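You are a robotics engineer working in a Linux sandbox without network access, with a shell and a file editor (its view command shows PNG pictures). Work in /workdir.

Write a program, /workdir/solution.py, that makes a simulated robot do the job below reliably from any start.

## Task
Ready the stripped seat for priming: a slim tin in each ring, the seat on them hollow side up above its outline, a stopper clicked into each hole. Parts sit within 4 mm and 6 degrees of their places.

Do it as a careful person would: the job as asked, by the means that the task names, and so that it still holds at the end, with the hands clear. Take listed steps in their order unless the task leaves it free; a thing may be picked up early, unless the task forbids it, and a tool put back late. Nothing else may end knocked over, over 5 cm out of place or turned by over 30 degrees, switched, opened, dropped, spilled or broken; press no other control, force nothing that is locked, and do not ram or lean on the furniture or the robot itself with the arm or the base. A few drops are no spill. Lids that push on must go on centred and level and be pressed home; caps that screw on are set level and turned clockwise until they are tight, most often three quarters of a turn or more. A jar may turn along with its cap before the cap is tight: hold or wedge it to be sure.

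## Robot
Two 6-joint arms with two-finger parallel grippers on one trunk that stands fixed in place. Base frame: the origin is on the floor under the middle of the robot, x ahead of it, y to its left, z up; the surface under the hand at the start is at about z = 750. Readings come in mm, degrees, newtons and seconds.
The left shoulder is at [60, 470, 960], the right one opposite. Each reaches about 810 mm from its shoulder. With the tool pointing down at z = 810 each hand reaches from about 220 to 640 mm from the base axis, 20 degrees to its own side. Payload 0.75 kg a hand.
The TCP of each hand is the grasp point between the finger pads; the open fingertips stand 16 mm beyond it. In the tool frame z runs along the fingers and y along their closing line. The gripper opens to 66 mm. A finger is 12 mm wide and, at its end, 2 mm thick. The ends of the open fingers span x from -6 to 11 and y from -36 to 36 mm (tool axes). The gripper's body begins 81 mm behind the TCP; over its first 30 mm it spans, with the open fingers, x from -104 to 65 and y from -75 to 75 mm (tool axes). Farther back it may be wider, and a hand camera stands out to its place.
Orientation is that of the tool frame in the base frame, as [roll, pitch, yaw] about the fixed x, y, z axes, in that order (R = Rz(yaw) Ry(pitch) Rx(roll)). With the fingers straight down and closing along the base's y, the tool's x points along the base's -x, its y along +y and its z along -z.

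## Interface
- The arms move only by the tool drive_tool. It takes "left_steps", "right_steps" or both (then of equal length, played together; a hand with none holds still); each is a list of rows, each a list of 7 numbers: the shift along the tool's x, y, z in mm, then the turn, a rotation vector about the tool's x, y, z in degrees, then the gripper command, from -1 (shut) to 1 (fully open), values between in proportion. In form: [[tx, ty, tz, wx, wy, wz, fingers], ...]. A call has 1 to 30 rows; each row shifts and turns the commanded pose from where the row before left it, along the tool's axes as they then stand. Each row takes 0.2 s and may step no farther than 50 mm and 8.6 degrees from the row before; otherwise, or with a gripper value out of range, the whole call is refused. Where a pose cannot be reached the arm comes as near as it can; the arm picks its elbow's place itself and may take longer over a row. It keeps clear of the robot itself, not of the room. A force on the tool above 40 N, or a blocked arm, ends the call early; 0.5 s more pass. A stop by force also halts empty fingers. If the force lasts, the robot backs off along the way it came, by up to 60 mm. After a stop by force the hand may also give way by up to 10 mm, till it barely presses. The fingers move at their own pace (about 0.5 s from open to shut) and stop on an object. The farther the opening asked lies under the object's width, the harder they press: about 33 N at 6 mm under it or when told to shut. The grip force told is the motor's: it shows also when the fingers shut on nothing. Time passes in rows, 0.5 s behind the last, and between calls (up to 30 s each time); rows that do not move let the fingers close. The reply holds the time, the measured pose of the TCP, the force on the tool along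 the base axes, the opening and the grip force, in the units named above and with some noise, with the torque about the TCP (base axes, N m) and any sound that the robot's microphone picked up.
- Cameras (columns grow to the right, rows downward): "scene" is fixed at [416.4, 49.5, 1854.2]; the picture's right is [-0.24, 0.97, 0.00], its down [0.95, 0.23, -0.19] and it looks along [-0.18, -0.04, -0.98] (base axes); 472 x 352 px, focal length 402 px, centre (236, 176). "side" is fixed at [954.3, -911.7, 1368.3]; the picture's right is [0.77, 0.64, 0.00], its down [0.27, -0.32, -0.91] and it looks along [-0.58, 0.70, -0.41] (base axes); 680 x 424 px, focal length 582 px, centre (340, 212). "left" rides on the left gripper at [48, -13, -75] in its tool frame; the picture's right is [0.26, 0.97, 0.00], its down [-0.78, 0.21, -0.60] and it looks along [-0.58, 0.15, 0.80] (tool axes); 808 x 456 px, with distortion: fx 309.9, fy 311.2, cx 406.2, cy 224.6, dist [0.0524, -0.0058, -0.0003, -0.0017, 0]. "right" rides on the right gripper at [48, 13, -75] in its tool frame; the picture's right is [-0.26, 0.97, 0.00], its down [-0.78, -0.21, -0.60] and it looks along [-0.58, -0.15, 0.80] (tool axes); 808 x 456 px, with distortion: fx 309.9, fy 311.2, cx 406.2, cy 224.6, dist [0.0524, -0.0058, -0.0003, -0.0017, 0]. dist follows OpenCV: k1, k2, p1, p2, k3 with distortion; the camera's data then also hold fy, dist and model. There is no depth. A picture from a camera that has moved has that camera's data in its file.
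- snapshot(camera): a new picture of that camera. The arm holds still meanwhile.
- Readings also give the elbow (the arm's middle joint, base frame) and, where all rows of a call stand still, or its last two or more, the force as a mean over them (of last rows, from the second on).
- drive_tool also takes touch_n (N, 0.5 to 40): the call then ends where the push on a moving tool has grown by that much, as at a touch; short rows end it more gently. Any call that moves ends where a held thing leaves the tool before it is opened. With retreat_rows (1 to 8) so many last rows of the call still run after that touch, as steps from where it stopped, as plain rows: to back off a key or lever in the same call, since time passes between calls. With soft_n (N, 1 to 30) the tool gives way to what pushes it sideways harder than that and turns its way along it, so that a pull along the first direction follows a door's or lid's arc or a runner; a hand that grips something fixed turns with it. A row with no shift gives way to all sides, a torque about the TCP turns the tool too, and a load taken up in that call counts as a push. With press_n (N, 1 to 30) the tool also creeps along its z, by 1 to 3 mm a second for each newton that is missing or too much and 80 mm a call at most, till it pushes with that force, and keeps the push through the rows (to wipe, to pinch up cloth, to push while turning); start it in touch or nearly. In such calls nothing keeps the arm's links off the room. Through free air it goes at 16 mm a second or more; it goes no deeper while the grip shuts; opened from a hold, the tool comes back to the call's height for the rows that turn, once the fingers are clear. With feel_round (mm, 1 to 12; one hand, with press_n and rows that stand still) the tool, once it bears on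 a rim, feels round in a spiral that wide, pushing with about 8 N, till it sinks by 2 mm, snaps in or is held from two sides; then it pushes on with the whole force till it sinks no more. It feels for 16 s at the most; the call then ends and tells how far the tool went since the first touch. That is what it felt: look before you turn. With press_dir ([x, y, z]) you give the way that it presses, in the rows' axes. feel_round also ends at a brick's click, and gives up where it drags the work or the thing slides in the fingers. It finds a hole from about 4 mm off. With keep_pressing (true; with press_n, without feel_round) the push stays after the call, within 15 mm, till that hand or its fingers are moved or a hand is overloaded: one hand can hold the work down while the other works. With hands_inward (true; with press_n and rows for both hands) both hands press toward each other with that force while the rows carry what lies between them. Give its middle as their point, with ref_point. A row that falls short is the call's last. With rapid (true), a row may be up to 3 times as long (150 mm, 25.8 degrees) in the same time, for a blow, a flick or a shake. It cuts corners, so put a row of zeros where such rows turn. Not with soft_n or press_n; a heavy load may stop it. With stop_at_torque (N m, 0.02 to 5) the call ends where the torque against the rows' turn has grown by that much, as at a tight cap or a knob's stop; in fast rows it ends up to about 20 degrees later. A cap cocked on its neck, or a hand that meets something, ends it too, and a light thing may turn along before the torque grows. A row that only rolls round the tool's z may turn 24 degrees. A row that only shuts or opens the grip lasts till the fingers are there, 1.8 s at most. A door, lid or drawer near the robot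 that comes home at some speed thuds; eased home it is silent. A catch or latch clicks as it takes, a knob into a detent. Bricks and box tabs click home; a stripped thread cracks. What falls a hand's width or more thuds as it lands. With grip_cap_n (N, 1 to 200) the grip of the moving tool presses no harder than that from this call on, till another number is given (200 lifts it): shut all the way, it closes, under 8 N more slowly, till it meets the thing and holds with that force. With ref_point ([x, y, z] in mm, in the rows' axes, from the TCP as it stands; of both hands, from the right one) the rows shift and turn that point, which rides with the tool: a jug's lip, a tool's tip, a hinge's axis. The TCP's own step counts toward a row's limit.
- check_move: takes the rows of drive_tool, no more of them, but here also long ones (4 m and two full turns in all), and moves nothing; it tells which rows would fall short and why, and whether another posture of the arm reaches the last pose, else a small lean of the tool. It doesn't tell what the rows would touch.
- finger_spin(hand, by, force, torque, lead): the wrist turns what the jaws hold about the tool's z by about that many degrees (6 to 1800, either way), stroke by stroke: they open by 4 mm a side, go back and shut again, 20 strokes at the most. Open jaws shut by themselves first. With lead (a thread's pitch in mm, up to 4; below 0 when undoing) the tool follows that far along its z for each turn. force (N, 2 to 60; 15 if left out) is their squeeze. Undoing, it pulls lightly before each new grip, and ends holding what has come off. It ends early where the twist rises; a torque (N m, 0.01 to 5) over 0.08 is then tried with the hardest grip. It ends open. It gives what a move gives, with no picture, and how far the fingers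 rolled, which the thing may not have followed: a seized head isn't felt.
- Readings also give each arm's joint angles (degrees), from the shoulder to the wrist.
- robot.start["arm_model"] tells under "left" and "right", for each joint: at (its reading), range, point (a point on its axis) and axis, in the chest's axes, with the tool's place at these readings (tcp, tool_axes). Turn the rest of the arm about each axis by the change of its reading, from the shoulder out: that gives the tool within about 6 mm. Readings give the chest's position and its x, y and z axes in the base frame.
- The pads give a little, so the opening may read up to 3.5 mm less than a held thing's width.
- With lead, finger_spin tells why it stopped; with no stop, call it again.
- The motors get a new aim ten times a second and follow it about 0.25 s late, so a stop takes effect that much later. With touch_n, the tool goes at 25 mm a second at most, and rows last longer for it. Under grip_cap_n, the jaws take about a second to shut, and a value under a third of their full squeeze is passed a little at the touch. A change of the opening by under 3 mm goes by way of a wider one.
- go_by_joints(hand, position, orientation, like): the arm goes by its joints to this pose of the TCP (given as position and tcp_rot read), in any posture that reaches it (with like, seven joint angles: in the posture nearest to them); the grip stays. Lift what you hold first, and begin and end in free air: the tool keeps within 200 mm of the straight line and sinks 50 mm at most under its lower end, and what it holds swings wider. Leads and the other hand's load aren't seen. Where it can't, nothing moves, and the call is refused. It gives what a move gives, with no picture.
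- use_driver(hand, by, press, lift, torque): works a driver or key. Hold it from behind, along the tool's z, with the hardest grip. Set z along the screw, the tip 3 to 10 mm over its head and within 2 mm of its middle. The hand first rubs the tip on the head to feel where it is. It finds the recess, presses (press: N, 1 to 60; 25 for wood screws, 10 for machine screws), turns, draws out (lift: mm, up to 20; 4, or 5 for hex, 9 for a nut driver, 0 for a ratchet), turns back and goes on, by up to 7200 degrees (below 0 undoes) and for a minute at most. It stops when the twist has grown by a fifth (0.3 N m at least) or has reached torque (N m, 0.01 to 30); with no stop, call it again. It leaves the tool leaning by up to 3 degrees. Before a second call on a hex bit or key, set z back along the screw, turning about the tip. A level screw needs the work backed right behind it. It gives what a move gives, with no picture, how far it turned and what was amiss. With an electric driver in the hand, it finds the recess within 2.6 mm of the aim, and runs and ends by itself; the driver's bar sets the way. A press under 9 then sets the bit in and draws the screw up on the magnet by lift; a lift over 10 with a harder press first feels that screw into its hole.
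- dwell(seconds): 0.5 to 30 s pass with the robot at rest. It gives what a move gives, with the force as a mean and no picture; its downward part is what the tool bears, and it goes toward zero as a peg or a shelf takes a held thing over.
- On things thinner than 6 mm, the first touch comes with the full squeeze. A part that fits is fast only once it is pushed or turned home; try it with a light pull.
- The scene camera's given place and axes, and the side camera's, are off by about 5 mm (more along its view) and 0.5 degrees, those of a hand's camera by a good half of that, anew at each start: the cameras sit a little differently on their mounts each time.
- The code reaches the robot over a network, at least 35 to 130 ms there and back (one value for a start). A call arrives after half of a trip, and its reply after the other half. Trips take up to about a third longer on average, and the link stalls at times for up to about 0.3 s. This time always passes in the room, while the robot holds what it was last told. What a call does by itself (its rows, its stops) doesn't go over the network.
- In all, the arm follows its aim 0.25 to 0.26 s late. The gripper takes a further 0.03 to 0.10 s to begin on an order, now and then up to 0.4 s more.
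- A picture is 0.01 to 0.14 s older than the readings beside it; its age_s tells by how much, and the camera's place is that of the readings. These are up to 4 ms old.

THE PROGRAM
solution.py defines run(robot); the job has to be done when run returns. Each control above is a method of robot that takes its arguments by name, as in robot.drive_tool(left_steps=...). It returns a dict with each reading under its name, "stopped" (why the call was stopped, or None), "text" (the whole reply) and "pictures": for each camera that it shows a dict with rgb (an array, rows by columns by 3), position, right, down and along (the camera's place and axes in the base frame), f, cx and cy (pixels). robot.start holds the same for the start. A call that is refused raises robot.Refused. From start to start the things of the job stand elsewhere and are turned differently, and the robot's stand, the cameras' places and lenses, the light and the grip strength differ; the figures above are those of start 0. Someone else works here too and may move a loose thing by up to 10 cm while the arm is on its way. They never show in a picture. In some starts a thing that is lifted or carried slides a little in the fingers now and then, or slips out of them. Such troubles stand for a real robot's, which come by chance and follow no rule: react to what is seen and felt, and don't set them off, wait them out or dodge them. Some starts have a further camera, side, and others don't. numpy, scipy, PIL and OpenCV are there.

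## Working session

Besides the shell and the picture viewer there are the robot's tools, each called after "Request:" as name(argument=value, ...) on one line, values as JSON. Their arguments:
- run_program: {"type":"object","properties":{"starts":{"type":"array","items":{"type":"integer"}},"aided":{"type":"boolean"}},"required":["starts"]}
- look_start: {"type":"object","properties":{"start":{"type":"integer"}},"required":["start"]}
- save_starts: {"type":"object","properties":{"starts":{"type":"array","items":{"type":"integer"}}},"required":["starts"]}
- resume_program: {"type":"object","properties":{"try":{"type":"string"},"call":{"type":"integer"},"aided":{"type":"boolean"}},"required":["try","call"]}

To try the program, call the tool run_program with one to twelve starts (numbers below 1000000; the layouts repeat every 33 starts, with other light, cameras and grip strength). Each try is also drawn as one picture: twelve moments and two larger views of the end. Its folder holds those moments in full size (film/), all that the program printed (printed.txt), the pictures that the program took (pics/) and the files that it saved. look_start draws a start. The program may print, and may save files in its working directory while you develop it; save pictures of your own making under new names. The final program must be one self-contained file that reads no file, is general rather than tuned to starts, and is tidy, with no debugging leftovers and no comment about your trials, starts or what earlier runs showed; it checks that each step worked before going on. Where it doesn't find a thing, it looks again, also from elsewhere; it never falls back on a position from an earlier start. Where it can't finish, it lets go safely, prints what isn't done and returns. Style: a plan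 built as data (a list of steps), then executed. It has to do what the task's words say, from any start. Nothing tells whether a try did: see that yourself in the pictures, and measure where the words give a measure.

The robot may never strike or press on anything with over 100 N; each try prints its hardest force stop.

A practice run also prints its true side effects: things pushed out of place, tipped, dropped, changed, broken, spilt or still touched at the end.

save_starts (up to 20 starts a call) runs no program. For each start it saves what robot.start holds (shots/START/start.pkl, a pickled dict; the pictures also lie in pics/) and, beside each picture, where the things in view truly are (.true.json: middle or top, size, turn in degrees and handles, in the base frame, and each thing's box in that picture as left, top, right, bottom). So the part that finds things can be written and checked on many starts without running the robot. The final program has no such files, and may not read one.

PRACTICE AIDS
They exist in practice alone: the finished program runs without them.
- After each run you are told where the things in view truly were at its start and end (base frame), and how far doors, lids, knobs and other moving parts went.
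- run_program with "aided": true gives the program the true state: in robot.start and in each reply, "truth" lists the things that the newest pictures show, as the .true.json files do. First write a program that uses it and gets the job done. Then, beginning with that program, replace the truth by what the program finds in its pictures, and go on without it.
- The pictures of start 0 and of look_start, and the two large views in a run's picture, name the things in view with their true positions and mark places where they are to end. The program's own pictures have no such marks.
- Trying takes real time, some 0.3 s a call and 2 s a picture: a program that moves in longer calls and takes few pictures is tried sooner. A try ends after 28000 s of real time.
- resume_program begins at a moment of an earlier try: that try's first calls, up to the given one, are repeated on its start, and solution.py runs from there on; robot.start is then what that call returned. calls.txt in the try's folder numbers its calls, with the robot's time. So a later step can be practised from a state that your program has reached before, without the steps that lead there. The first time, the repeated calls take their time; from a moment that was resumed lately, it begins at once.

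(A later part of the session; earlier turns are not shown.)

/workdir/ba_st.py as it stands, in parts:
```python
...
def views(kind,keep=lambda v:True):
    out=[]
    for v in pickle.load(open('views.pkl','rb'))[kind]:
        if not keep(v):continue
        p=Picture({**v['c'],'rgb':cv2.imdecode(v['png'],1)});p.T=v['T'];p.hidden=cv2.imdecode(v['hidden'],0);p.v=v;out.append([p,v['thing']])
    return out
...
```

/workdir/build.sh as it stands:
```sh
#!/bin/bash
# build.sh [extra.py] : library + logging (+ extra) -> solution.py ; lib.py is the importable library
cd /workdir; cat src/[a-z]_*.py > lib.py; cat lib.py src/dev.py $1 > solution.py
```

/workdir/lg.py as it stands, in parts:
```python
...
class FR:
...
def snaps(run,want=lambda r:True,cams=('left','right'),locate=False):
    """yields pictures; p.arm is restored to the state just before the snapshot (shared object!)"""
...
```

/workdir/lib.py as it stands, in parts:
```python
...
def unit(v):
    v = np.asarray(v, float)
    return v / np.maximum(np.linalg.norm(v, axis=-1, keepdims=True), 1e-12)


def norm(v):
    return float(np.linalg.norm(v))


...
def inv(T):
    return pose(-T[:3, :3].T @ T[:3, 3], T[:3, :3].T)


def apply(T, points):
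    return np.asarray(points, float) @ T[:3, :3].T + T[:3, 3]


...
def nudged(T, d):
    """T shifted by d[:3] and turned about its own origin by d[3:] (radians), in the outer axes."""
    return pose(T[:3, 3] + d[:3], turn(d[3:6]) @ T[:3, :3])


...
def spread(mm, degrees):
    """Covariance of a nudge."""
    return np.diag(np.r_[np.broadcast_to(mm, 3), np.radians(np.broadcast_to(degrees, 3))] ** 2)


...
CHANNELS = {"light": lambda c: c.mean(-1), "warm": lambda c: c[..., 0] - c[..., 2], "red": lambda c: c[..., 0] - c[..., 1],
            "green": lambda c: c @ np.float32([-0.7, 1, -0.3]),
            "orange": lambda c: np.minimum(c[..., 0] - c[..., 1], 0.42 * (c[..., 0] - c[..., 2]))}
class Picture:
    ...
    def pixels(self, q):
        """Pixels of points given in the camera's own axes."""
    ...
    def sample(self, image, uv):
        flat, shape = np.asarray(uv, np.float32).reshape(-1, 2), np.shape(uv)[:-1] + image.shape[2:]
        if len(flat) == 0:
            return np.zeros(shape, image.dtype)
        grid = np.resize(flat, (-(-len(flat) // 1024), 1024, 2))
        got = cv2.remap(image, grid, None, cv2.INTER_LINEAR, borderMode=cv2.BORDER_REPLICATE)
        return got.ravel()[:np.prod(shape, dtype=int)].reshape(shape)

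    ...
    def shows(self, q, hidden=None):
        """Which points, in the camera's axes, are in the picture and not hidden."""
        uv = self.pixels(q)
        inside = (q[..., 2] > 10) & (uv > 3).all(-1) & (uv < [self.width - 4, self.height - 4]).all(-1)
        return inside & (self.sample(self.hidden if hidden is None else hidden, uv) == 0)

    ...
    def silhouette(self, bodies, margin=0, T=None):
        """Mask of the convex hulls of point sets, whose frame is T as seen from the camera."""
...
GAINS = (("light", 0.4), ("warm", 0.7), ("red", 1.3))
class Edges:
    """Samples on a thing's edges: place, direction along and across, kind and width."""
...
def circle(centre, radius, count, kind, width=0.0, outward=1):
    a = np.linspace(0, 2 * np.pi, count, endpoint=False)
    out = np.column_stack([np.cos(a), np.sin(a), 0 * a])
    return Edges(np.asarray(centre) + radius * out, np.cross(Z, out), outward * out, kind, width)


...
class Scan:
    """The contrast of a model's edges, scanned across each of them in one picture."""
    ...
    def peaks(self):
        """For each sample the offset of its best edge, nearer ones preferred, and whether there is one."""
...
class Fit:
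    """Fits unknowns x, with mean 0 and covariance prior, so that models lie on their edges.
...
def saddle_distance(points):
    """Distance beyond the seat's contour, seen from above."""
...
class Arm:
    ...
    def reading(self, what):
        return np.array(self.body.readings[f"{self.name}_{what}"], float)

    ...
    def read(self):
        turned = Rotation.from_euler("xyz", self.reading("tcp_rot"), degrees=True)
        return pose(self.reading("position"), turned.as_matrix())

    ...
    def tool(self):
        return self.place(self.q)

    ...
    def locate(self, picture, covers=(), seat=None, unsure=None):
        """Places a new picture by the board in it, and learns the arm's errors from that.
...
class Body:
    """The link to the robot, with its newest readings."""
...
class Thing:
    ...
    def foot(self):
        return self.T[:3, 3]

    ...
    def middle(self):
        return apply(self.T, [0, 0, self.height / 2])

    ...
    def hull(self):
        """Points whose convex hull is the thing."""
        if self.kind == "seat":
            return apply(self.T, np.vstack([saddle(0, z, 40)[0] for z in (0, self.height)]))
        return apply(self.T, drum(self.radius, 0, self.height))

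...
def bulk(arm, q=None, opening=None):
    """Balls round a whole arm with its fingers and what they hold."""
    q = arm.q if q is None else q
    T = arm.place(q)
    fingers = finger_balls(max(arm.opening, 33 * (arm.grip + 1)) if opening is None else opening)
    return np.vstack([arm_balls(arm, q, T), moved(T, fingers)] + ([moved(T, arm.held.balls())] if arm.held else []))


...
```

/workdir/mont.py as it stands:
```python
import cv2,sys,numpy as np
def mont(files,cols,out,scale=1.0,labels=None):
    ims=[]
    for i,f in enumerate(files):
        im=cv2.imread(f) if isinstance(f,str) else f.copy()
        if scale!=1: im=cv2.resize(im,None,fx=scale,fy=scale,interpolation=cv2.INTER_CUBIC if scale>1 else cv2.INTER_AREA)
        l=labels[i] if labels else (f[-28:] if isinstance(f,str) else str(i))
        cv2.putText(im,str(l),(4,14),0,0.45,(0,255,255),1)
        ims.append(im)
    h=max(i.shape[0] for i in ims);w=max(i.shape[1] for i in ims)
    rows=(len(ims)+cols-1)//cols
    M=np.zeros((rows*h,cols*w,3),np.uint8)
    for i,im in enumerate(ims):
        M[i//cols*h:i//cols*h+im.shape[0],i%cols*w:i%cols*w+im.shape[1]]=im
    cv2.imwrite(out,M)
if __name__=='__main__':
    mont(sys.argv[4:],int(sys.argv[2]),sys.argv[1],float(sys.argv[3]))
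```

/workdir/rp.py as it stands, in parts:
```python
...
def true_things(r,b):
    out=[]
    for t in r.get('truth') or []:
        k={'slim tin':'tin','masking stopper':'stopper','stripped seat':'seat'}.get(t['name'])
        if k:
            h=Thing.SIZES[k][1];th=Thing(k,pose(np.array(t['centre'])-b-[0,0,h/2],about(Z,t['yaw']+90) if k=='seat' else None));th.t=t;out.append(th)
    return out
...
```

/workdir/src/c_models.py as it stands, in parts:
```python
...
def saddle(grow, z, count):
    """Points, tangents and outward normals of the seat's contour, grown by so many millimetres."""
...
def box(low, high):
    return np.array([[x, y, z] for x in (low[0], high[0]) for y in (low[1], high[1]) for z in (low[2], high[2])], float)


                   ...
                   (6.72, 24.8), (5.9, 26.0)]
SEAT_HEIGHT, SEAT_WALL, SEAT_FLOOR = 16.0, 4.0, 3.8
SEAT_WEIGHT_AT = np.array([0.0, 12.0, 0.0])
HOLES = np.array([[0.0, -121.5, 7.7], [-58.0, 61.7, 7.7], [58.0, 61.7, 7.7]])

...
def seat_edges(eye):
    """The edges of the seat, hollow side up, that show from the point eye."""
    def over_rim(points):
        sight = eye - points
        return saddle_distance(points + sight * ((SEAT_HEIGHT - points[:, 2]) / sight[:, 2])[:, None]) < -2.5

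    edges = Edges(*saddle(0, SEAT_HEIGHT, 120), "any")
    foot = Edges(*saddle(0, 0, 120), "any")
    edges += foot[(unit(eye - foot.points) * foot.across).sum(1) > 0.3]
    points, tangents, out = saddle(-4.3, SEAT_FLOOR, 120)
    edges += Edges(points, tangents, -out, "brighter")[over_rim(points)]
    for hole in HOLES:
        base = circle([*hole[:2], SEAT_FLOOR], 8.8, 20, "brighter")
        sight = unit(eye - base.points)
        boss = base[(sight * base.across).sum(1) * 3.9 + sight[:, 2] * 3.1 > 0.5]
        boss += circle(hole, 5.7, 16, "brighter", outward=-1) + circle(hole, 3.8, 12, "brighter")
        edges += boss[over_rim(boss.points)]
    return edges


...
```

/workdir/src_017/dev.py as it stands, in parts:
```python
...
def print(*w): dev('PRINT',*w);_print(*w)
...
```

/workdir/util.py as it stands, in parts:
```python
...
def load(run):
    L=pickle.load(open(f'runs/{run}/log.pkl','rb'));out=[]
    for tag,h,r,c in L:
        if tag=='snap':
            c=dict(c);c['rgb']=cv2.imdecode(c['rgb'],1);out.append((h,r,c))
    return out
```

View /workdir/v/a.png

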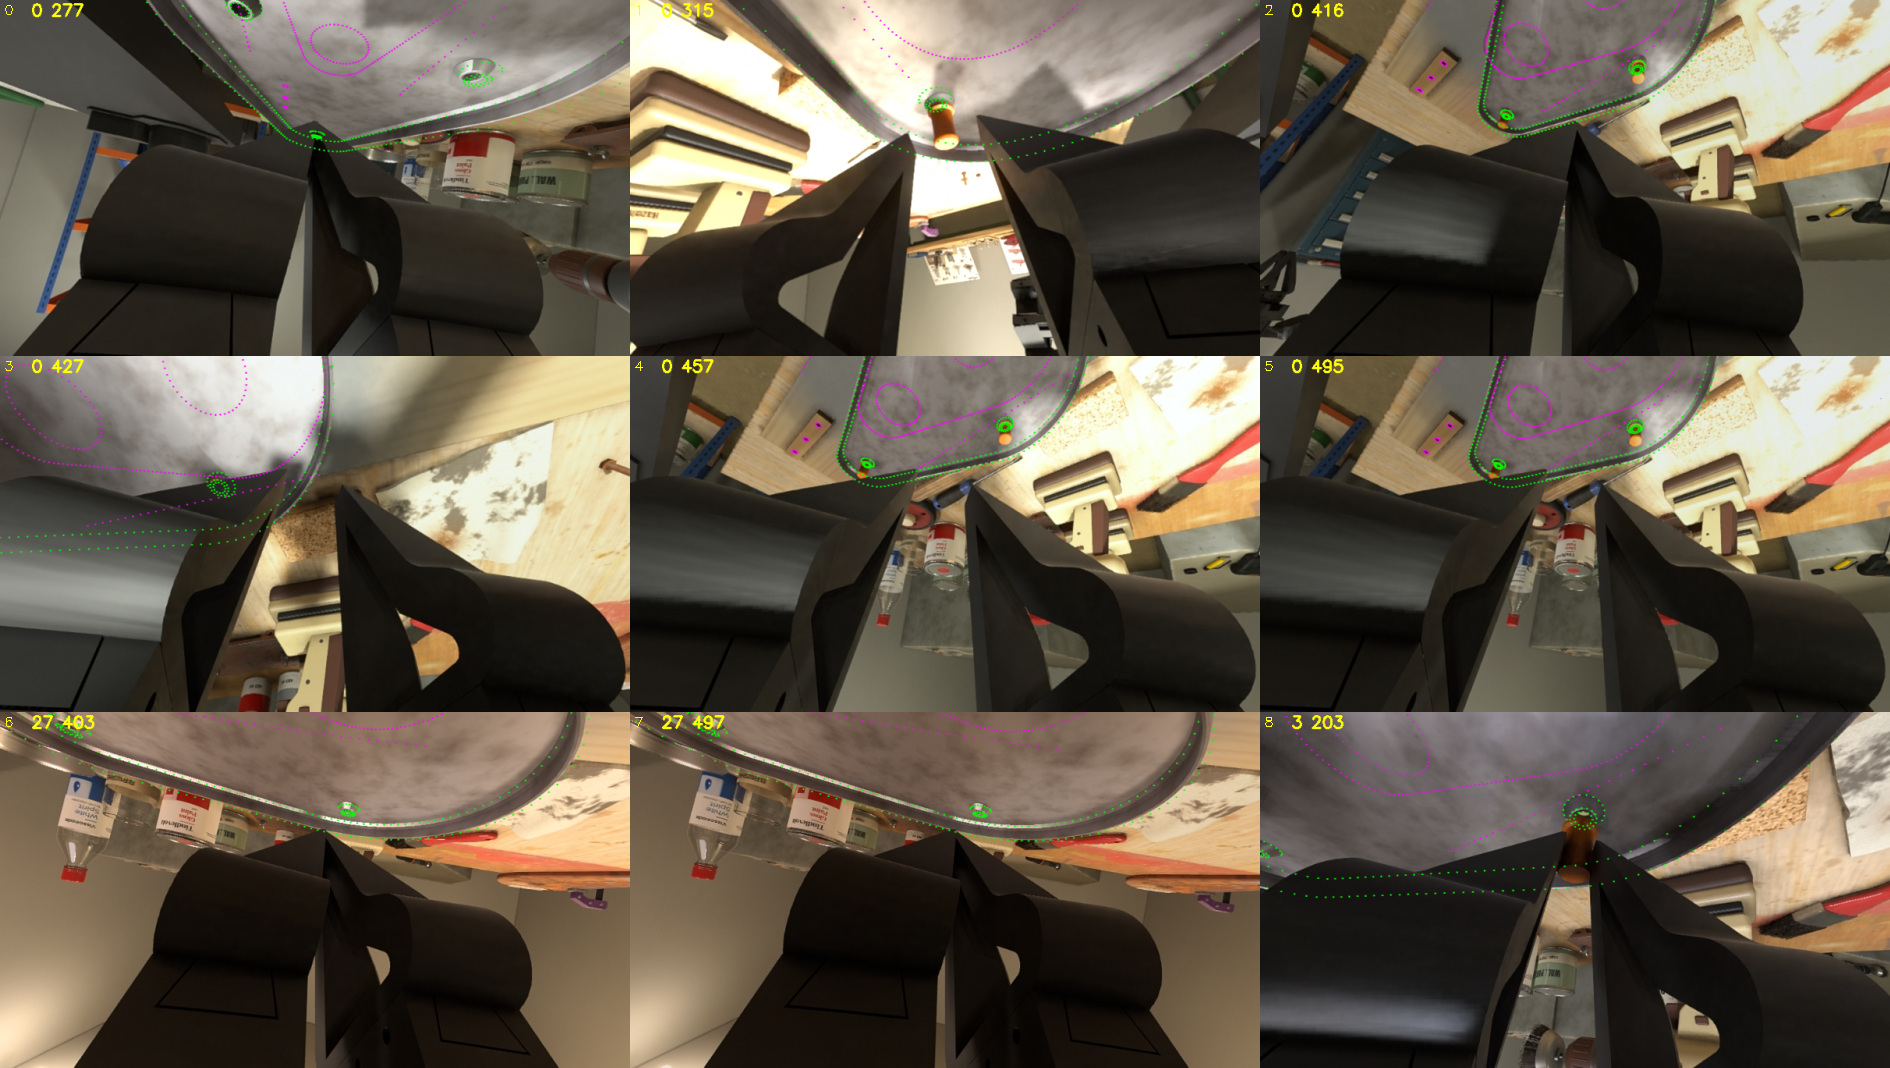

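```bash
cd /workdir && cat > u11.py <<'E'
from lg import *
ims=[]
for run,ns in (('017_start0',(200,235,315,416)),('017_start27',(162,193,403,384)),('017_start3',(109,203,686,743))):
  for p in snaps(run,lambda r:r['n'] in ns):
    im=np.ascontiguousarray(p.rgb[:200,130:700,::-1]);ims.append(cv2.resize(im,None,fx=1.1,fy=1.1,interpolation=cv2.INTER_CUBIC))
mont(ims,3,'v/a.png')
E
python u11.py; cat ba_seat2.py
```

```text
from rp import *
import lib
V=pickle.load(open('v/seatviews.pkl','rb'))
def model(P,eye):
    ry,rr,nr,g1,z1,z2,rb,rt,rh,h0,hx,hy,H=P
    lib.SADDLE=((ry,rr),(-154+nr,nr));lib.SADDLE=((154-rr,rr),(-154+nr,nr))
    p,t,o=saddle(0,H,120);E=Edges(p,t,o,'any');vis=[np.ones(120,bool)]
    p,t,o=saddle(-g1,z1,120);E+=Edges(p,t,-o,'brighter');d=eye-p;vis.append((d*o).sum(1)*(H-z1)/d[:,2]<g1-2)
    for c in([0,h0,0],[-hx,hy,0],[hx,hy,0]):
        e=circle(np.array(c)+z1*Z,rb,20,'brighter');d=unit(eye-e.points);E+=e;over=saddle_distance(e.points+d*((H-z1)/d[:,2])[:,None])<-3
        vis.append(over&((d*e.across).sum(1)*(z2-z1)+d[:,2]*(rb-rt)>0.5))
        E+=circle(np.array(c)+z2*Z,rt,16,'brighter',outward=-1);vis.append(np.full(16,over.all()))
        E+=circle(np.array(c)+z2*Z,rh,12,'brighter');vis.append(np.full(12,over.all()))
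    p,t,o=saddle(0,0,120);E+=Edges(p,t,o,'any');d=unit(eye-p);vis.append((d*o).sum(1)>0.3)
    return E,np.concatenate(vis)
P=[60,94.3,40.3,4.3,3.2,7.2,8.75,5.7,3.7,-121.2,58.2,61.7,16]
W=[]
for p,T in V:
    def m(eye):e,v=model(P,eye);return e[v]
    f=Fit([(p,m,lambda x:inv(p.T)@nudged(T,x),None)],spread(2.5,[.7,.7,1]))
    if f.found[0]>50 and f.share[0]>.6:W.append([p,nudged(T,f.x)])
P,Ts=ba(model,P,np.array([1,3,3,2,2,3,1,1,1,5,5,5,.05]),W,spread(1,.3),(5,3.5,2.5,2,2))
ims=[]
for (p,_),T in list(zip(W,Ts))[1:12:3]:
    e,v=model(P,apply(inv(T),p.T[:3,3]));ims.append(draw(p,[(apply(T,e.points[v]),(0,0,255))],2)[:560,200:1500])
print(len(W));mont(ims,2,'v/a.png',0.7)
```

View /workdir/v/a.png

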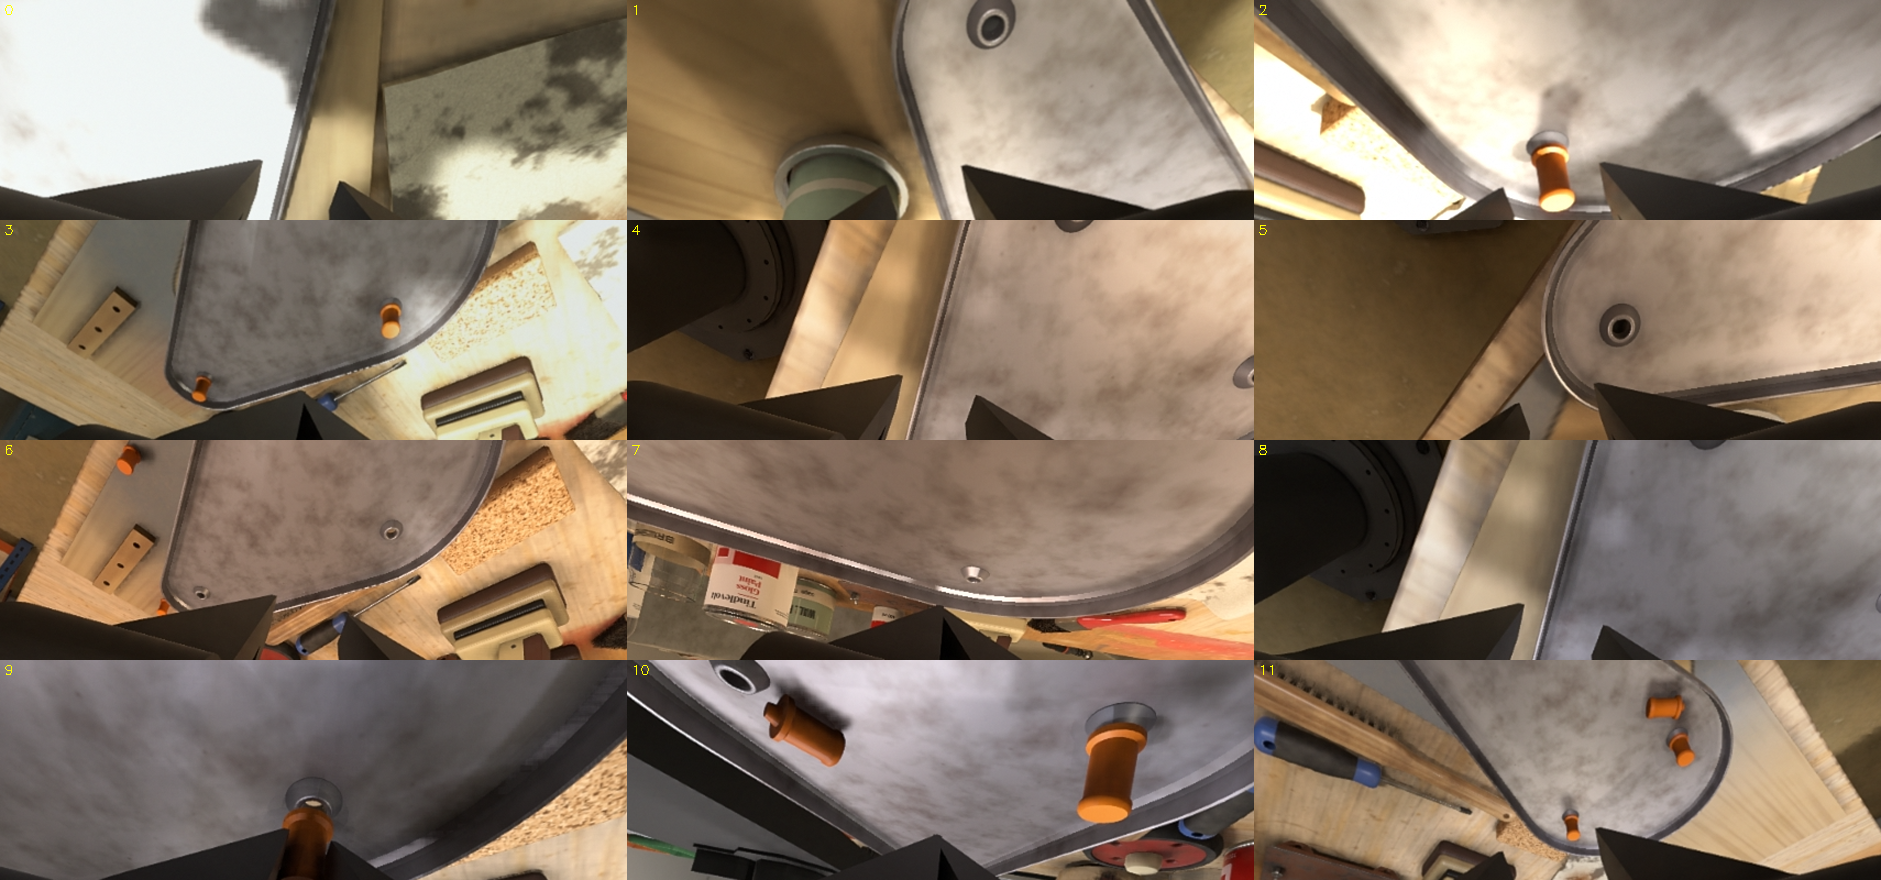

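```bash
cd /workdir && cat > u12.py <<'E'
from lg import *
V=[]
for run in ('017_start0','017_start27','017_start3'):
  for p in snaps(run,lambda r:'look_at_seat' in r['tag'] or 'inspect' in r['tag']):
    tr=[t for t in p.true if t.kind=='seat']
    if not tr or tr[0].t['tilt'] or (run=='017_start3' and 260<p.n<660 and p.n%4):continue
    cov=[t.hull() for t in p.true if t.kind=='stopper' or t.kind=='tin' and tr[0].foot[2]<50]
    f=p.arm.locate(p,cov,tr[0],spread([.4,.4,.1],[.1,.1,.3]))
    if f is None or f.found[1]<50:continue
    hid=p.hidden|p.silhouette(cov,3)|p.silhouette([box(b[:3]-b[3],b[:3]+b[3]) for b in bulk(p.body.arms[p.name=='left']) if b[3]>5],4)
    V.append(dict(c={k:v for k,v in p.body.robot.c.items() if k!='rgb'},png=cv2.imencode('.png',p.rgb)[1],T=p.T,hidden=cv2.imencode('.png',hid)[1],thing=nudged(tr[0].T,f.x[6:]),run=run,n=p.n,d=norm(p.T[:3,3]-tr[0].middle)))
A=pickle.load(open('views.pkl','rb'));A['seat']=V;pickle.dump(A,open('views.pkl','wb'));print(len(V))
E
python u12.py; cat > u13.py <<'E'
from ba_st import *
V=views('seat');gs,zs=np.meshgrid(np.arange(-10,4,.25),np.arange(20,-2,-.25));P,Tn,O=saddle(0,0,120)
bins=[(-2,-.9),(-.9,-.4),(-.4,-.1),(-.1,.2),(.2,2)];acc=np.zeros((len(bins),)+gs.shape);cnt=np.zeros(len(bins))
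for p,T in V:
    eye=apply(inv(T),p.T[:3,3]);S=inv(p.T)@T;g=np.array(np.gradient(p.soft,axis=(0,1)))/p.around
    mag=np.sqrt(sum((gain*CHANNELS[n](g))**2 for n,gain in GAINS).sum(0)).astype(np.float32)*2/.07
    for a,o in zip(P,O):
        d=eye-a;k=(d@o)/d[2];b=[i for i,(l,h) in enumerate(bins) if l<=k<h]
        q=apply(S,a+gs[...,None]*o+zs[...,None]*Z)
        if not b or norm(d)>190 or not p.shows(q[::8,::8].reshape(-1,3)).all():continue
        m=p.sample(mag,p.pixels(q));acc[b[0]]+=np.clip(m/3,0,1);cnt[b[0]]+=1
ims=[]
for a,c in zip(acc,cnt):
    im=cv2.applyColorMap(cv2.resize((a/max(c,1)*255).astype(np.uint8),None,fx=6,fy=6),cv2.COLORMAP_JET)
    for g in range(-10,4,2):
        for z in range(0,20,2):cv2.circle(im,(int((g+10)*24+3),int((20-z)*24+3)),3 if (g,z) in((0,16),(0,0),(-4,4)) else 1,(255,255,255),-1)
    ims.append(im)
mont(ims,5,'v/a.png',1,[f'{b} {c}' for b,c in zip(bins,cnt)])
E
python u13.py
```

```text
94
```

View /workdir/v/a.png

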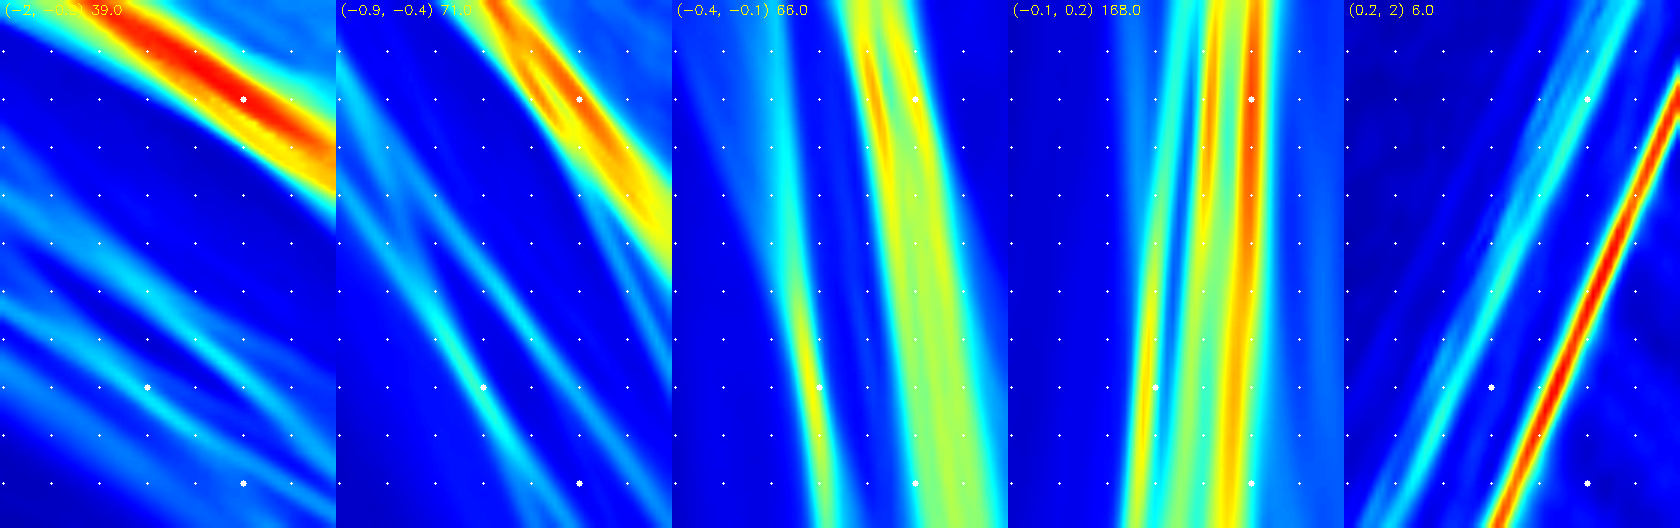

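```bash
cd /workdir && cat > ba_seat3.py <<'E'
import lib
from ba_st import *
def model(P,eye):
    rr,nr,gi,g1,z1,z2,gf,zf,rb,rt,rh,zb,h0,hx,hy,L=P
    lib.SADDLE=((L-rr,rr),(-L+nr,nr))
    def over(p):
        s=eye-p;return saddle_distance(p+s*((16-p[:,2])/s[:,2])[:,None])<-2.5
    near=lambda p:np.linalg.norm(eye-p,axis=1)<210
    E=Edges(*saddle(0,16,120),'any');slope=((eye-E.points)*E.across).sum(1)/(eye[2]-16);vis=[np.ones(120,bool)]
    e=Edges(*saddle(-gi,16,120),'any');E+=e;vis.append(near(e.points))
    e=Edges(*saddle(-g1,z1,120),'any');E+=e;vis.append(over(e.points))
    e=Edges(*saddle(-gi,z2,120),'any');E+=e;vis.append(near(e.points)&(slope<-.35))
    e=Edges(*saddle(-gf,zf,120),'any');E+=e;vis.append(slope>.3)
    lab=list(np.repeat(range(5),120))
    for c in([0,h0,0],[-hx,hy,0],[hx,hy,0]):
        e=circle(np.array(c)+z1*Z,rb,20,'any');d=unit(eye-e.points);E+=e
        vis.append(over(e.points)&((d*e.across).sum(1)*(zb-z1)+d[:,2]*(rb-rt)>0.5))
        e=circle(np.array(c)+zb*Z,rt,16,'any');E+=e;vis.append(over(e.points))
        e=circle(np.array(c)+zb*Z,rh,12,'any');E+=e;vis.append(over(e.points));lab+=[5]*20+[6]*16+[7]*12
    E.lab=np.array(lab);return E,np.concatenate(vis)
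P=[94.2,40.4,1.6,4.3,3.8,6,0.1,6.5,8.8,5.7,3.8,7.7,-121.5,58,61.7,154]
V=views('seat');W=[]
for p,T in V:
    def m(eye):e,v=model(P,eye);return e[v]
    f=Fit([(p,m,lambda x:inv(p.T)@nudged(T,x),None)],spread(1,[.3,.3,.3]))
    if f.found[0]>50 and f.share[0]>.45:W.append([p,nudged(T,f.x)])
print(len(W))
P,Ts=ba(model,P,np.array([1,1,1,1,1,1,1,2,1,1,1,1,2,2,2,.3]),W,spread(.6,.2),(2,1.5,1.5))
st=collections.defaultdict(list)
for (p,_),T in zip(W,Ts):
    e,v=model(P,apply(inv(T),p.T[:3,3]))
    for l in range(8):
        s=Scan(p,e[v&(e.lab==l)],inv(p.T)@T,None,2,.5)
        if len(s.points):
            w,seen=s.peaks();g=e[v&(e.lab==l)];g.kind=np.array(['brighter']*len(g.points));b=Scan(p,g,inv(p.T)@T,None,.5,.5).contrast[:,1]
            st[l,p.v['d']>230]+=list(zip(seen&(abs(w)<1),b>1,b<-1))
for k in sorted(st):print(k,len(st[k]),np.mean(st[k],0))
E
time python ba_seat3.py
```

```text
94
params [  94.16   40.41    1.63    4.29    3.93    5.82    0.22    6.43    8.85    5.67    3.82    7.6  -121.59   57.72   61.6   153.94] rms 0.26 inl 0.74
params [  94.17   40.4     1.63    4.3     3.93    5.81    0.2     6.5     8.86    5.7     3.81    7.55 -121.59   57.69   61.6   153.96] rms 0.24 inl 0.74
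params [  94.18   40.41    1.64    4.31    3.93    5.81    0.21    6.51    8.86    5.71    3.8     7.55 -121.59   57.68   61.6   153.97] rms 0.24 inl 0.74
sd     [0.06 0.05 0.02 0.02 0.03 0.04 0.28 0.63 0.02 0.02 0.02 0.04 0.08 0.04 0.07 0.09]
(0, False) 1272 [0.87 0.33 0.34]
(0, True) 4047 [0.81 0.47 0.18]
(1, False) 780 [0.82 0.92 0.01]
(1, True) 25 [0.48 0.32 0.16]
(2, False) 1371 [0.65 0.04 0.63]
(2, True) 3960 [0.62 0.02 0.63]
(3, False) 390 [0.46 0.   0.45]
(4, False) 14 [1. 1. 0.]
(4, True) 64 [0.48 0.09 0.45]
(5, False) 555 [0.79 0.79 0.03]
(5, True) 1268 [0.75 0.76 0.  ]
(6, False) 484 [0.69 0.03 0.71]
(6, True) 1263 [0.56 0.17 0.48]
(7, False) 368 [0.9  0.97 0.01]
(7, True) 950 [0.94 0.98 0.  ]
real	1m8.964s
user	1m13.063s
sys	0m1.646s
```

```bash
cd /workdir && python - <<'E'
s=open('src/c_models.py').read()
old=s[s.index('    edges = Edges(*saddle(0, SEAT_HEIGHT, 120), "any")'):s.index('    for hole in HOLES:')]
s=s.replace(old,'''    def contour(grow, z, way, kind):
        points, tangents, out = saddle(grow, z, 120)
        return Edges(points, tangents, way * out, kind)

    edges, floor = contour(0, SEAT_HEIGHT, 1, "any"), contour(-4.3, SEAT_FLOOR, -1, "brighter")
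    slope = ((eye - edges.points) * edges.across).sum(1) / (eye[2] - SEAT_HEIGHT)
    near = np.linalg.norm(eye - edges.points, axis=1) < 210
    edges += floor[over_rim(floor.points)] + contour(-0.2, 6.5, 1, "any")[slope > 0.3]
    edges += contour(-1.6, SEAT_HEIGHT, 1, "brighter")[near] + contour(-1.6, 5.8, -1, "brighter")[near & (slope < -0.35)]
''')
s=s.replace('16.0, 4.0, 3.8','16.0, 4.0, 3.9').replace('[[0.0, -121.5, 7.7], [-58.0, 61.7, 7.7], [58.0, 61.7, 7.7]]','[[0.0, -121.6, 7.55], [-57.7, 61.6, 7.55], [57.7, 61.6, 7.55]]').replace('SEAT_FLOOR], 8.8,','SEAT_FLOOR], 8.85,')
open('src/c_models.py','w').write(s)
E
./build.sh; cat > dump.py <<'E'
"""dump.py RUN n0 n1 : tool places (board frame), forces and truth"""
from lg import *
import sys
run,n0,n1=sys.argv[1],int(sys.argv[2]),int(sys.argv[3]);L=pickle.load(open(f'runs/{run}/log.pkl','rb'));body=Body(FR(run,L))
tr=L[0][2].get('truth');b=np.array([t for t in tr if t['name']=='spraying board'][0]['centre']) if tr else 0
np.set_printoptions(precision=1);last=None
for e in L[1:-1]:
    r=e[2]
    if e[0]=='refused':print('refused',r);continue
    body.readings.update(r)
    if 'arms' in r and r['n']<=n0:
        for a,st in zip(body.arms,r['arms']):
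            for k,v in st.items():setattr(a,k,v)
    if n0<=r['n']<=n1:
        if e[0]=='snap':
            print(r['n'],'snap',e[1],'/'.join(r['tag'].split('/')[-2:]),'; '.join(f"{t.kind[:2]} {t.middle.round().astype(int)} t{t.t['tilt']}"+(f" y{t.t['yaw']+90}" if t.kind=='seat' else '') for t in true_things(r,b)));continue
        print(r['n'],'/'.join(r['tag'].split('/')[-3:]),*[f"{a.name[0].upper()}{'*' if a.name+'_steps' in e[1] else ''} {a.tool[:3,3]} F{a.reading('wrist_force').round().astype(int)} w{a.opening}" for a in body.arms if len(sys.argv)<5 or a.name[0] in sys.argv[4]],r.get('stopped') or '',r.get('heard') or '')
E
python dump.py 017_start0 277 315; python dump.py 017_start27 110 121 r
```

```text
277 snap left hold_seat_down/look_at_seat se [ -2 -85 100] t0 y0.0; ti [  -1 -164   46] t0; ti [ -2 -26  46] t0; st [ -77 -473    4] t0; st [ -45 -487    4] t0; st [ -68 -755  266] t39
278 click_a_stopper/hold_seat_down/slide L* [-16.1 -25.6 121. ] F[-4  3  3] w0.2 R [ -58.3 -758.6  282.9] F[ 4 -3  0] w11.2  
279 click_a_stopper/hold_seat_down/settle L* [-16.8 -24.7 116.7] F[1 0 2] w0.2 R [ -58.4 -758.6  282.9] F[ 3 -2  1] w11.2  
280 click_a_stopper/hold_seat_down/settle L* [-16.8 -24.4 116.4] F[-5  2  2] w0.2 R [ -58.5 -758.5  282.9] F[ 3 -2  1] w11.2  
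281 click_a_stopper/hold_seat_down/settle L* [-16.  -24.2 115.6] F[-6  3  0] w0.2 R [ -58.6 -758.5  282.9] F[ 3 -2  0] w11.2  
282 click_a_stopper/hold_seat_down/slide L* [-14.6 -22.4 110.7] F[-1 -1 13] w0.2 R [ -58.7 -758.4  283. ] F[ 3 -2  0] w11.2  
283 click_a_stopper/travel/go L [-13.9 -21.7 110.8] F[-1  0 14] w0.2 R* [ 83.2 -95.8 211.1] F[-7 -9 -2] w11.2  
284 click_a_stopper/travel/go L [-13.8 -21.7 110.8] F[ 0  0 14] w0.2 R* [ 54.2 -24.7 156.9] F[ -8 -11  -1] w11.2  
285 snap right push_in/look_at_seat se [ -2 -85 100] t0 y0.0; ti [  -1 -164   46] t0; ti [ -2 -26  46] t0; st [ -77 -473    4] t0; st [ -45 -487    4] t0; st [ 56 -20 136] t5
286 click_a_stopper/push_in/slide L [-13.7 -21.6 110.8] F[ 0  0 14] w0.2 R* [ 55.9 -20.8 136.2] F[-10 -14  -1] w11.2  
287 click_a_stopper/push_in/settle L [-13.7 -21.6 110.8] F[ 0  0 14] w0.2 R* [ 56.4 -19.7 134.3] F[-10 -12   0] w11.2  
288 click_a_stopper/push_in/settle L [-13.6 -21.5 110.8] F[ 0  0 14] w0.2 R* [ 57.  -20.2 133.5] F[10 15  1] w11.2  
289 click_a_stopper/push_in/settle L [-13.6 -21.5 110.8] F[ 0 -1 13] w0.2 R* [ 57.7 -20.9 133.5] F[6 9 0] w11.2  
290 snap right push_in/look_at_seat se [ -1 -85 100] t0 y0.0; ti [  -1 -164   46] t0; ti [ -2 -26  46] t0; st [ -77 -473    4] t0; st [ -45 -487    4] t0; st [ 59 -18 112] t8
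291 click_a_stopper/push_in/settle L [-13.5 -21.5 110.8] F[-1  0 13] w0.2 R* [ 58.  -22.4 133.3] F[ 8 11  0] w11.2  
292 click_a_stopper/push_in/settle L [-13.5 -21.5 110.8] F[ 0  0 14] w0.2 R* [ 57.8 -22.4 133.4] F[ 7 10 -1] w11.2  
293 click_a_stopper/push_in/settle L [-13.4 -21.5 110.8] F[-1  0 14] w0.2 R* [ 57.2 -22.3 133.5] F[ 9 10 -1] w11.2  
294 click_a_stopper/push_in/settle L [-13.4 -21.4 110.8] F[-1  0 13] w0.2 R* [ 57.  -22.4 133.3] F[11 13  0] w11.2  
295 click_a_stopper/push_in/settle L [-13.5 -21.6 110.7] F[ 0  0 14] w0.2 R* [ 57.5 -22.9 132.5] F[ 8 10 10] w11.2  
296 click_a_stopper/push_in/settle L [-13.4 -21.6 110.7] F[-1  0 14] w0.2 R* [ 56.8 -23.2 133.1] F[ -8 -11   1] w11.2  
297 click_a_stopper/push_in/settle L [-13.4 -21.6 110.7] F[ 0 -1 14] w0.2 R* [ 57.  -22.9 133.1] F[ -8 -12   2] w11.2  
298 click_a_stopper/push_in/settle L [-13.3 -21.6 110.8] F[-1  0 13] w0.2 R* [ 57.4 -22.5 132.5] F[-4 -5  8] w11.2  
299 click_a_stopper/push_in/slide L [-13.2 -21.5 110.7] F[ 0  0 14] w0.2 R* [ 57.1 -21.7 132.7] F[ 2  0 12] w11.2  
300 click_a_stopper/push_in/slide L [-13.2 -21.5 110.7] F[-1 -1 14] w0.2 R* [ 57.  -21.4 133.3] F[-8 -9  2] w11.2  
301 snap right push_in/look_at_seat se [ -1 -85 100] t0 y1.0; ti [  -1 -164   46] t0; ti [ -2 -26  46] t0; st [ -77 -473    4] t0; st [ -45 -487    4] t0; st [ 58 -18 112] t7
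302 click_a_stopper/push_in/settle L [-13.2 -21.5 110.7] F[-1  0 14] w0.2 R* [ 56.9 -21.7 133.3] F[10 14  2] w11.2  
303 click_a_stopper/push_in/settle L [-13.2 -21.5 110.7] F[-1  0 14] w0.2 R* [ 56.7 -22.1 133.3] F[ 9 12  1] w11.2  
304 click_a_stopper/push_in/settle L [-13.2 -21.5 110.7] F[ 0  0 13] w0.2 R* [ 56.6 -22.4 133.3] F[10 14  2] w11.2  
305 click_a_stopper/push_in/settle L [-13.1 -21.5 110.7] F[ 0  0 13] w0.2 R* [ 58.1 -21.4 133. ] F[-3 -3  5] w11.2  
306 click_a_stopper/push_in/settle L [-13.1 -21.5 110.7] F[ 0  0 13] w0.2 R* [ 57.9 -21.2 132.9] F[ -7 -10   3] w11.2  
307 click_a_stopper/push_in/settle L [-13.1 -21.5 110.7] F[ 0  0 13] w0.2 R* [ 58.2 -21.4 133. ] F[ -8 -12   2] w11.2  
308 click_a_stopper/push_in/settle L [-13.1 -21.4 110.7] F[ 0  0 14] w0.2 R* [ 56.4 -24.4 131.3] F[ 8 10 -1] w11.2  
309 click_a_stopper/push_in/settle L [-13.1 -21.4 110.7] F[ 0  0 13] w0.2 R* [ 57.1 -22.6 130.3] F[ -9 -14   5] w11.2  
310 click_a_stopper/push_in/slide L [-12.7 -21.5 111.3] F[ 0  0 16] w0.2 R* [ 58.  -20.1 128.3] F[ 5  5 13] w11.2  snap
311 click_a_stopper L [-12.6 -21.5 111.3] F[ 0 -1 13] w0.2 R* [ 57.9 -19.9 128.4] F[ 4  5 13] w11.2  
312 release/open_to/open_to L [-12.7 -21.4 111. ] F[-1  1 14] w0.2 R* [ 55.1 -22.3 113.7] F[1 2 1] w28.5  
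313 click_a_stopper/release L [-12.7 -21.4 111. ] F[-1  0 14] w0.2 R* [ 46.6 -45.8 146.7] F[ 7 11 -1] w28.5  
314 click_a_stopper L* [-12.6   6.  158.9] F[ 4 -4 -3] w0.2 R [ 46.2 -46.7 147.4] F[ 7 10 -2] w28.5  
315 snap right click_a_stopper/look_at_seat se [  6 -85 100] t0 y6.0; ti [  -1 -163   46] t0; ti [ -1 -26  46] t0; st [ -77 -473    4] t0; st [ -45 -487    4] t0; st [ 58 -17 108] t0
110 snap right inspect/look se [  0 258   8] t0 y0.0; ti [ -1 -28  46] t0; ti [  22 -495   37] t0; st [-103 -201   13] t0; st [  13 -366   13] t0; st [  76 -366   13] t0
111 take/open_to/open_to R* [   0.7 -502.8  169.7] F[ 7  0 -1] w65.9  
112 take/travel/go R* [  24.7 -494.9  129.9] F[-6 -1 -1] w65.9  
113 snap right take/look se [  0 258   8] t0 y0.0; ti [ -1 -28  46] t0; ti [  20 -495   37] t0; st [-103 -201   13] t0; st [  13 -366   13] t0; st [  76 -366   13] t0
114 move/take/slide R* [  25.9 -494.1  109.2] F[ 0 -1  2] w65.9  
115 move/take/settle R* [  27.3 -492.9  102.6] F[2 0 4] w65.9  
116 move/take/slide R* [  27.  -495.    57.7] F[1 0 2] w65.9  
117 take/open_to/open_to R* [  25.9 -495.7   55.5] F[-2  0  1] w0.0  
118 move/take/slide R* [  27.4 -492.4   98.4] F[-2 -2 -4] w0.0  
119 snap right move/take se [  0 258   8] t0 y0.0; ti [ -1 -28  46] t0; ti [ -45 -490   37] t0; st [-103 -201   13] t0; st [  13 -366   13] t0; st [  76 -366   13] t0
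120 release/open_to/open_to R* [  27.4 -492.2   99.6] F[1 0 0] w66.2  
121 let_go/release R* [  26.9 -492.   174.6] F[-1 -1 -5] w66.2  
```

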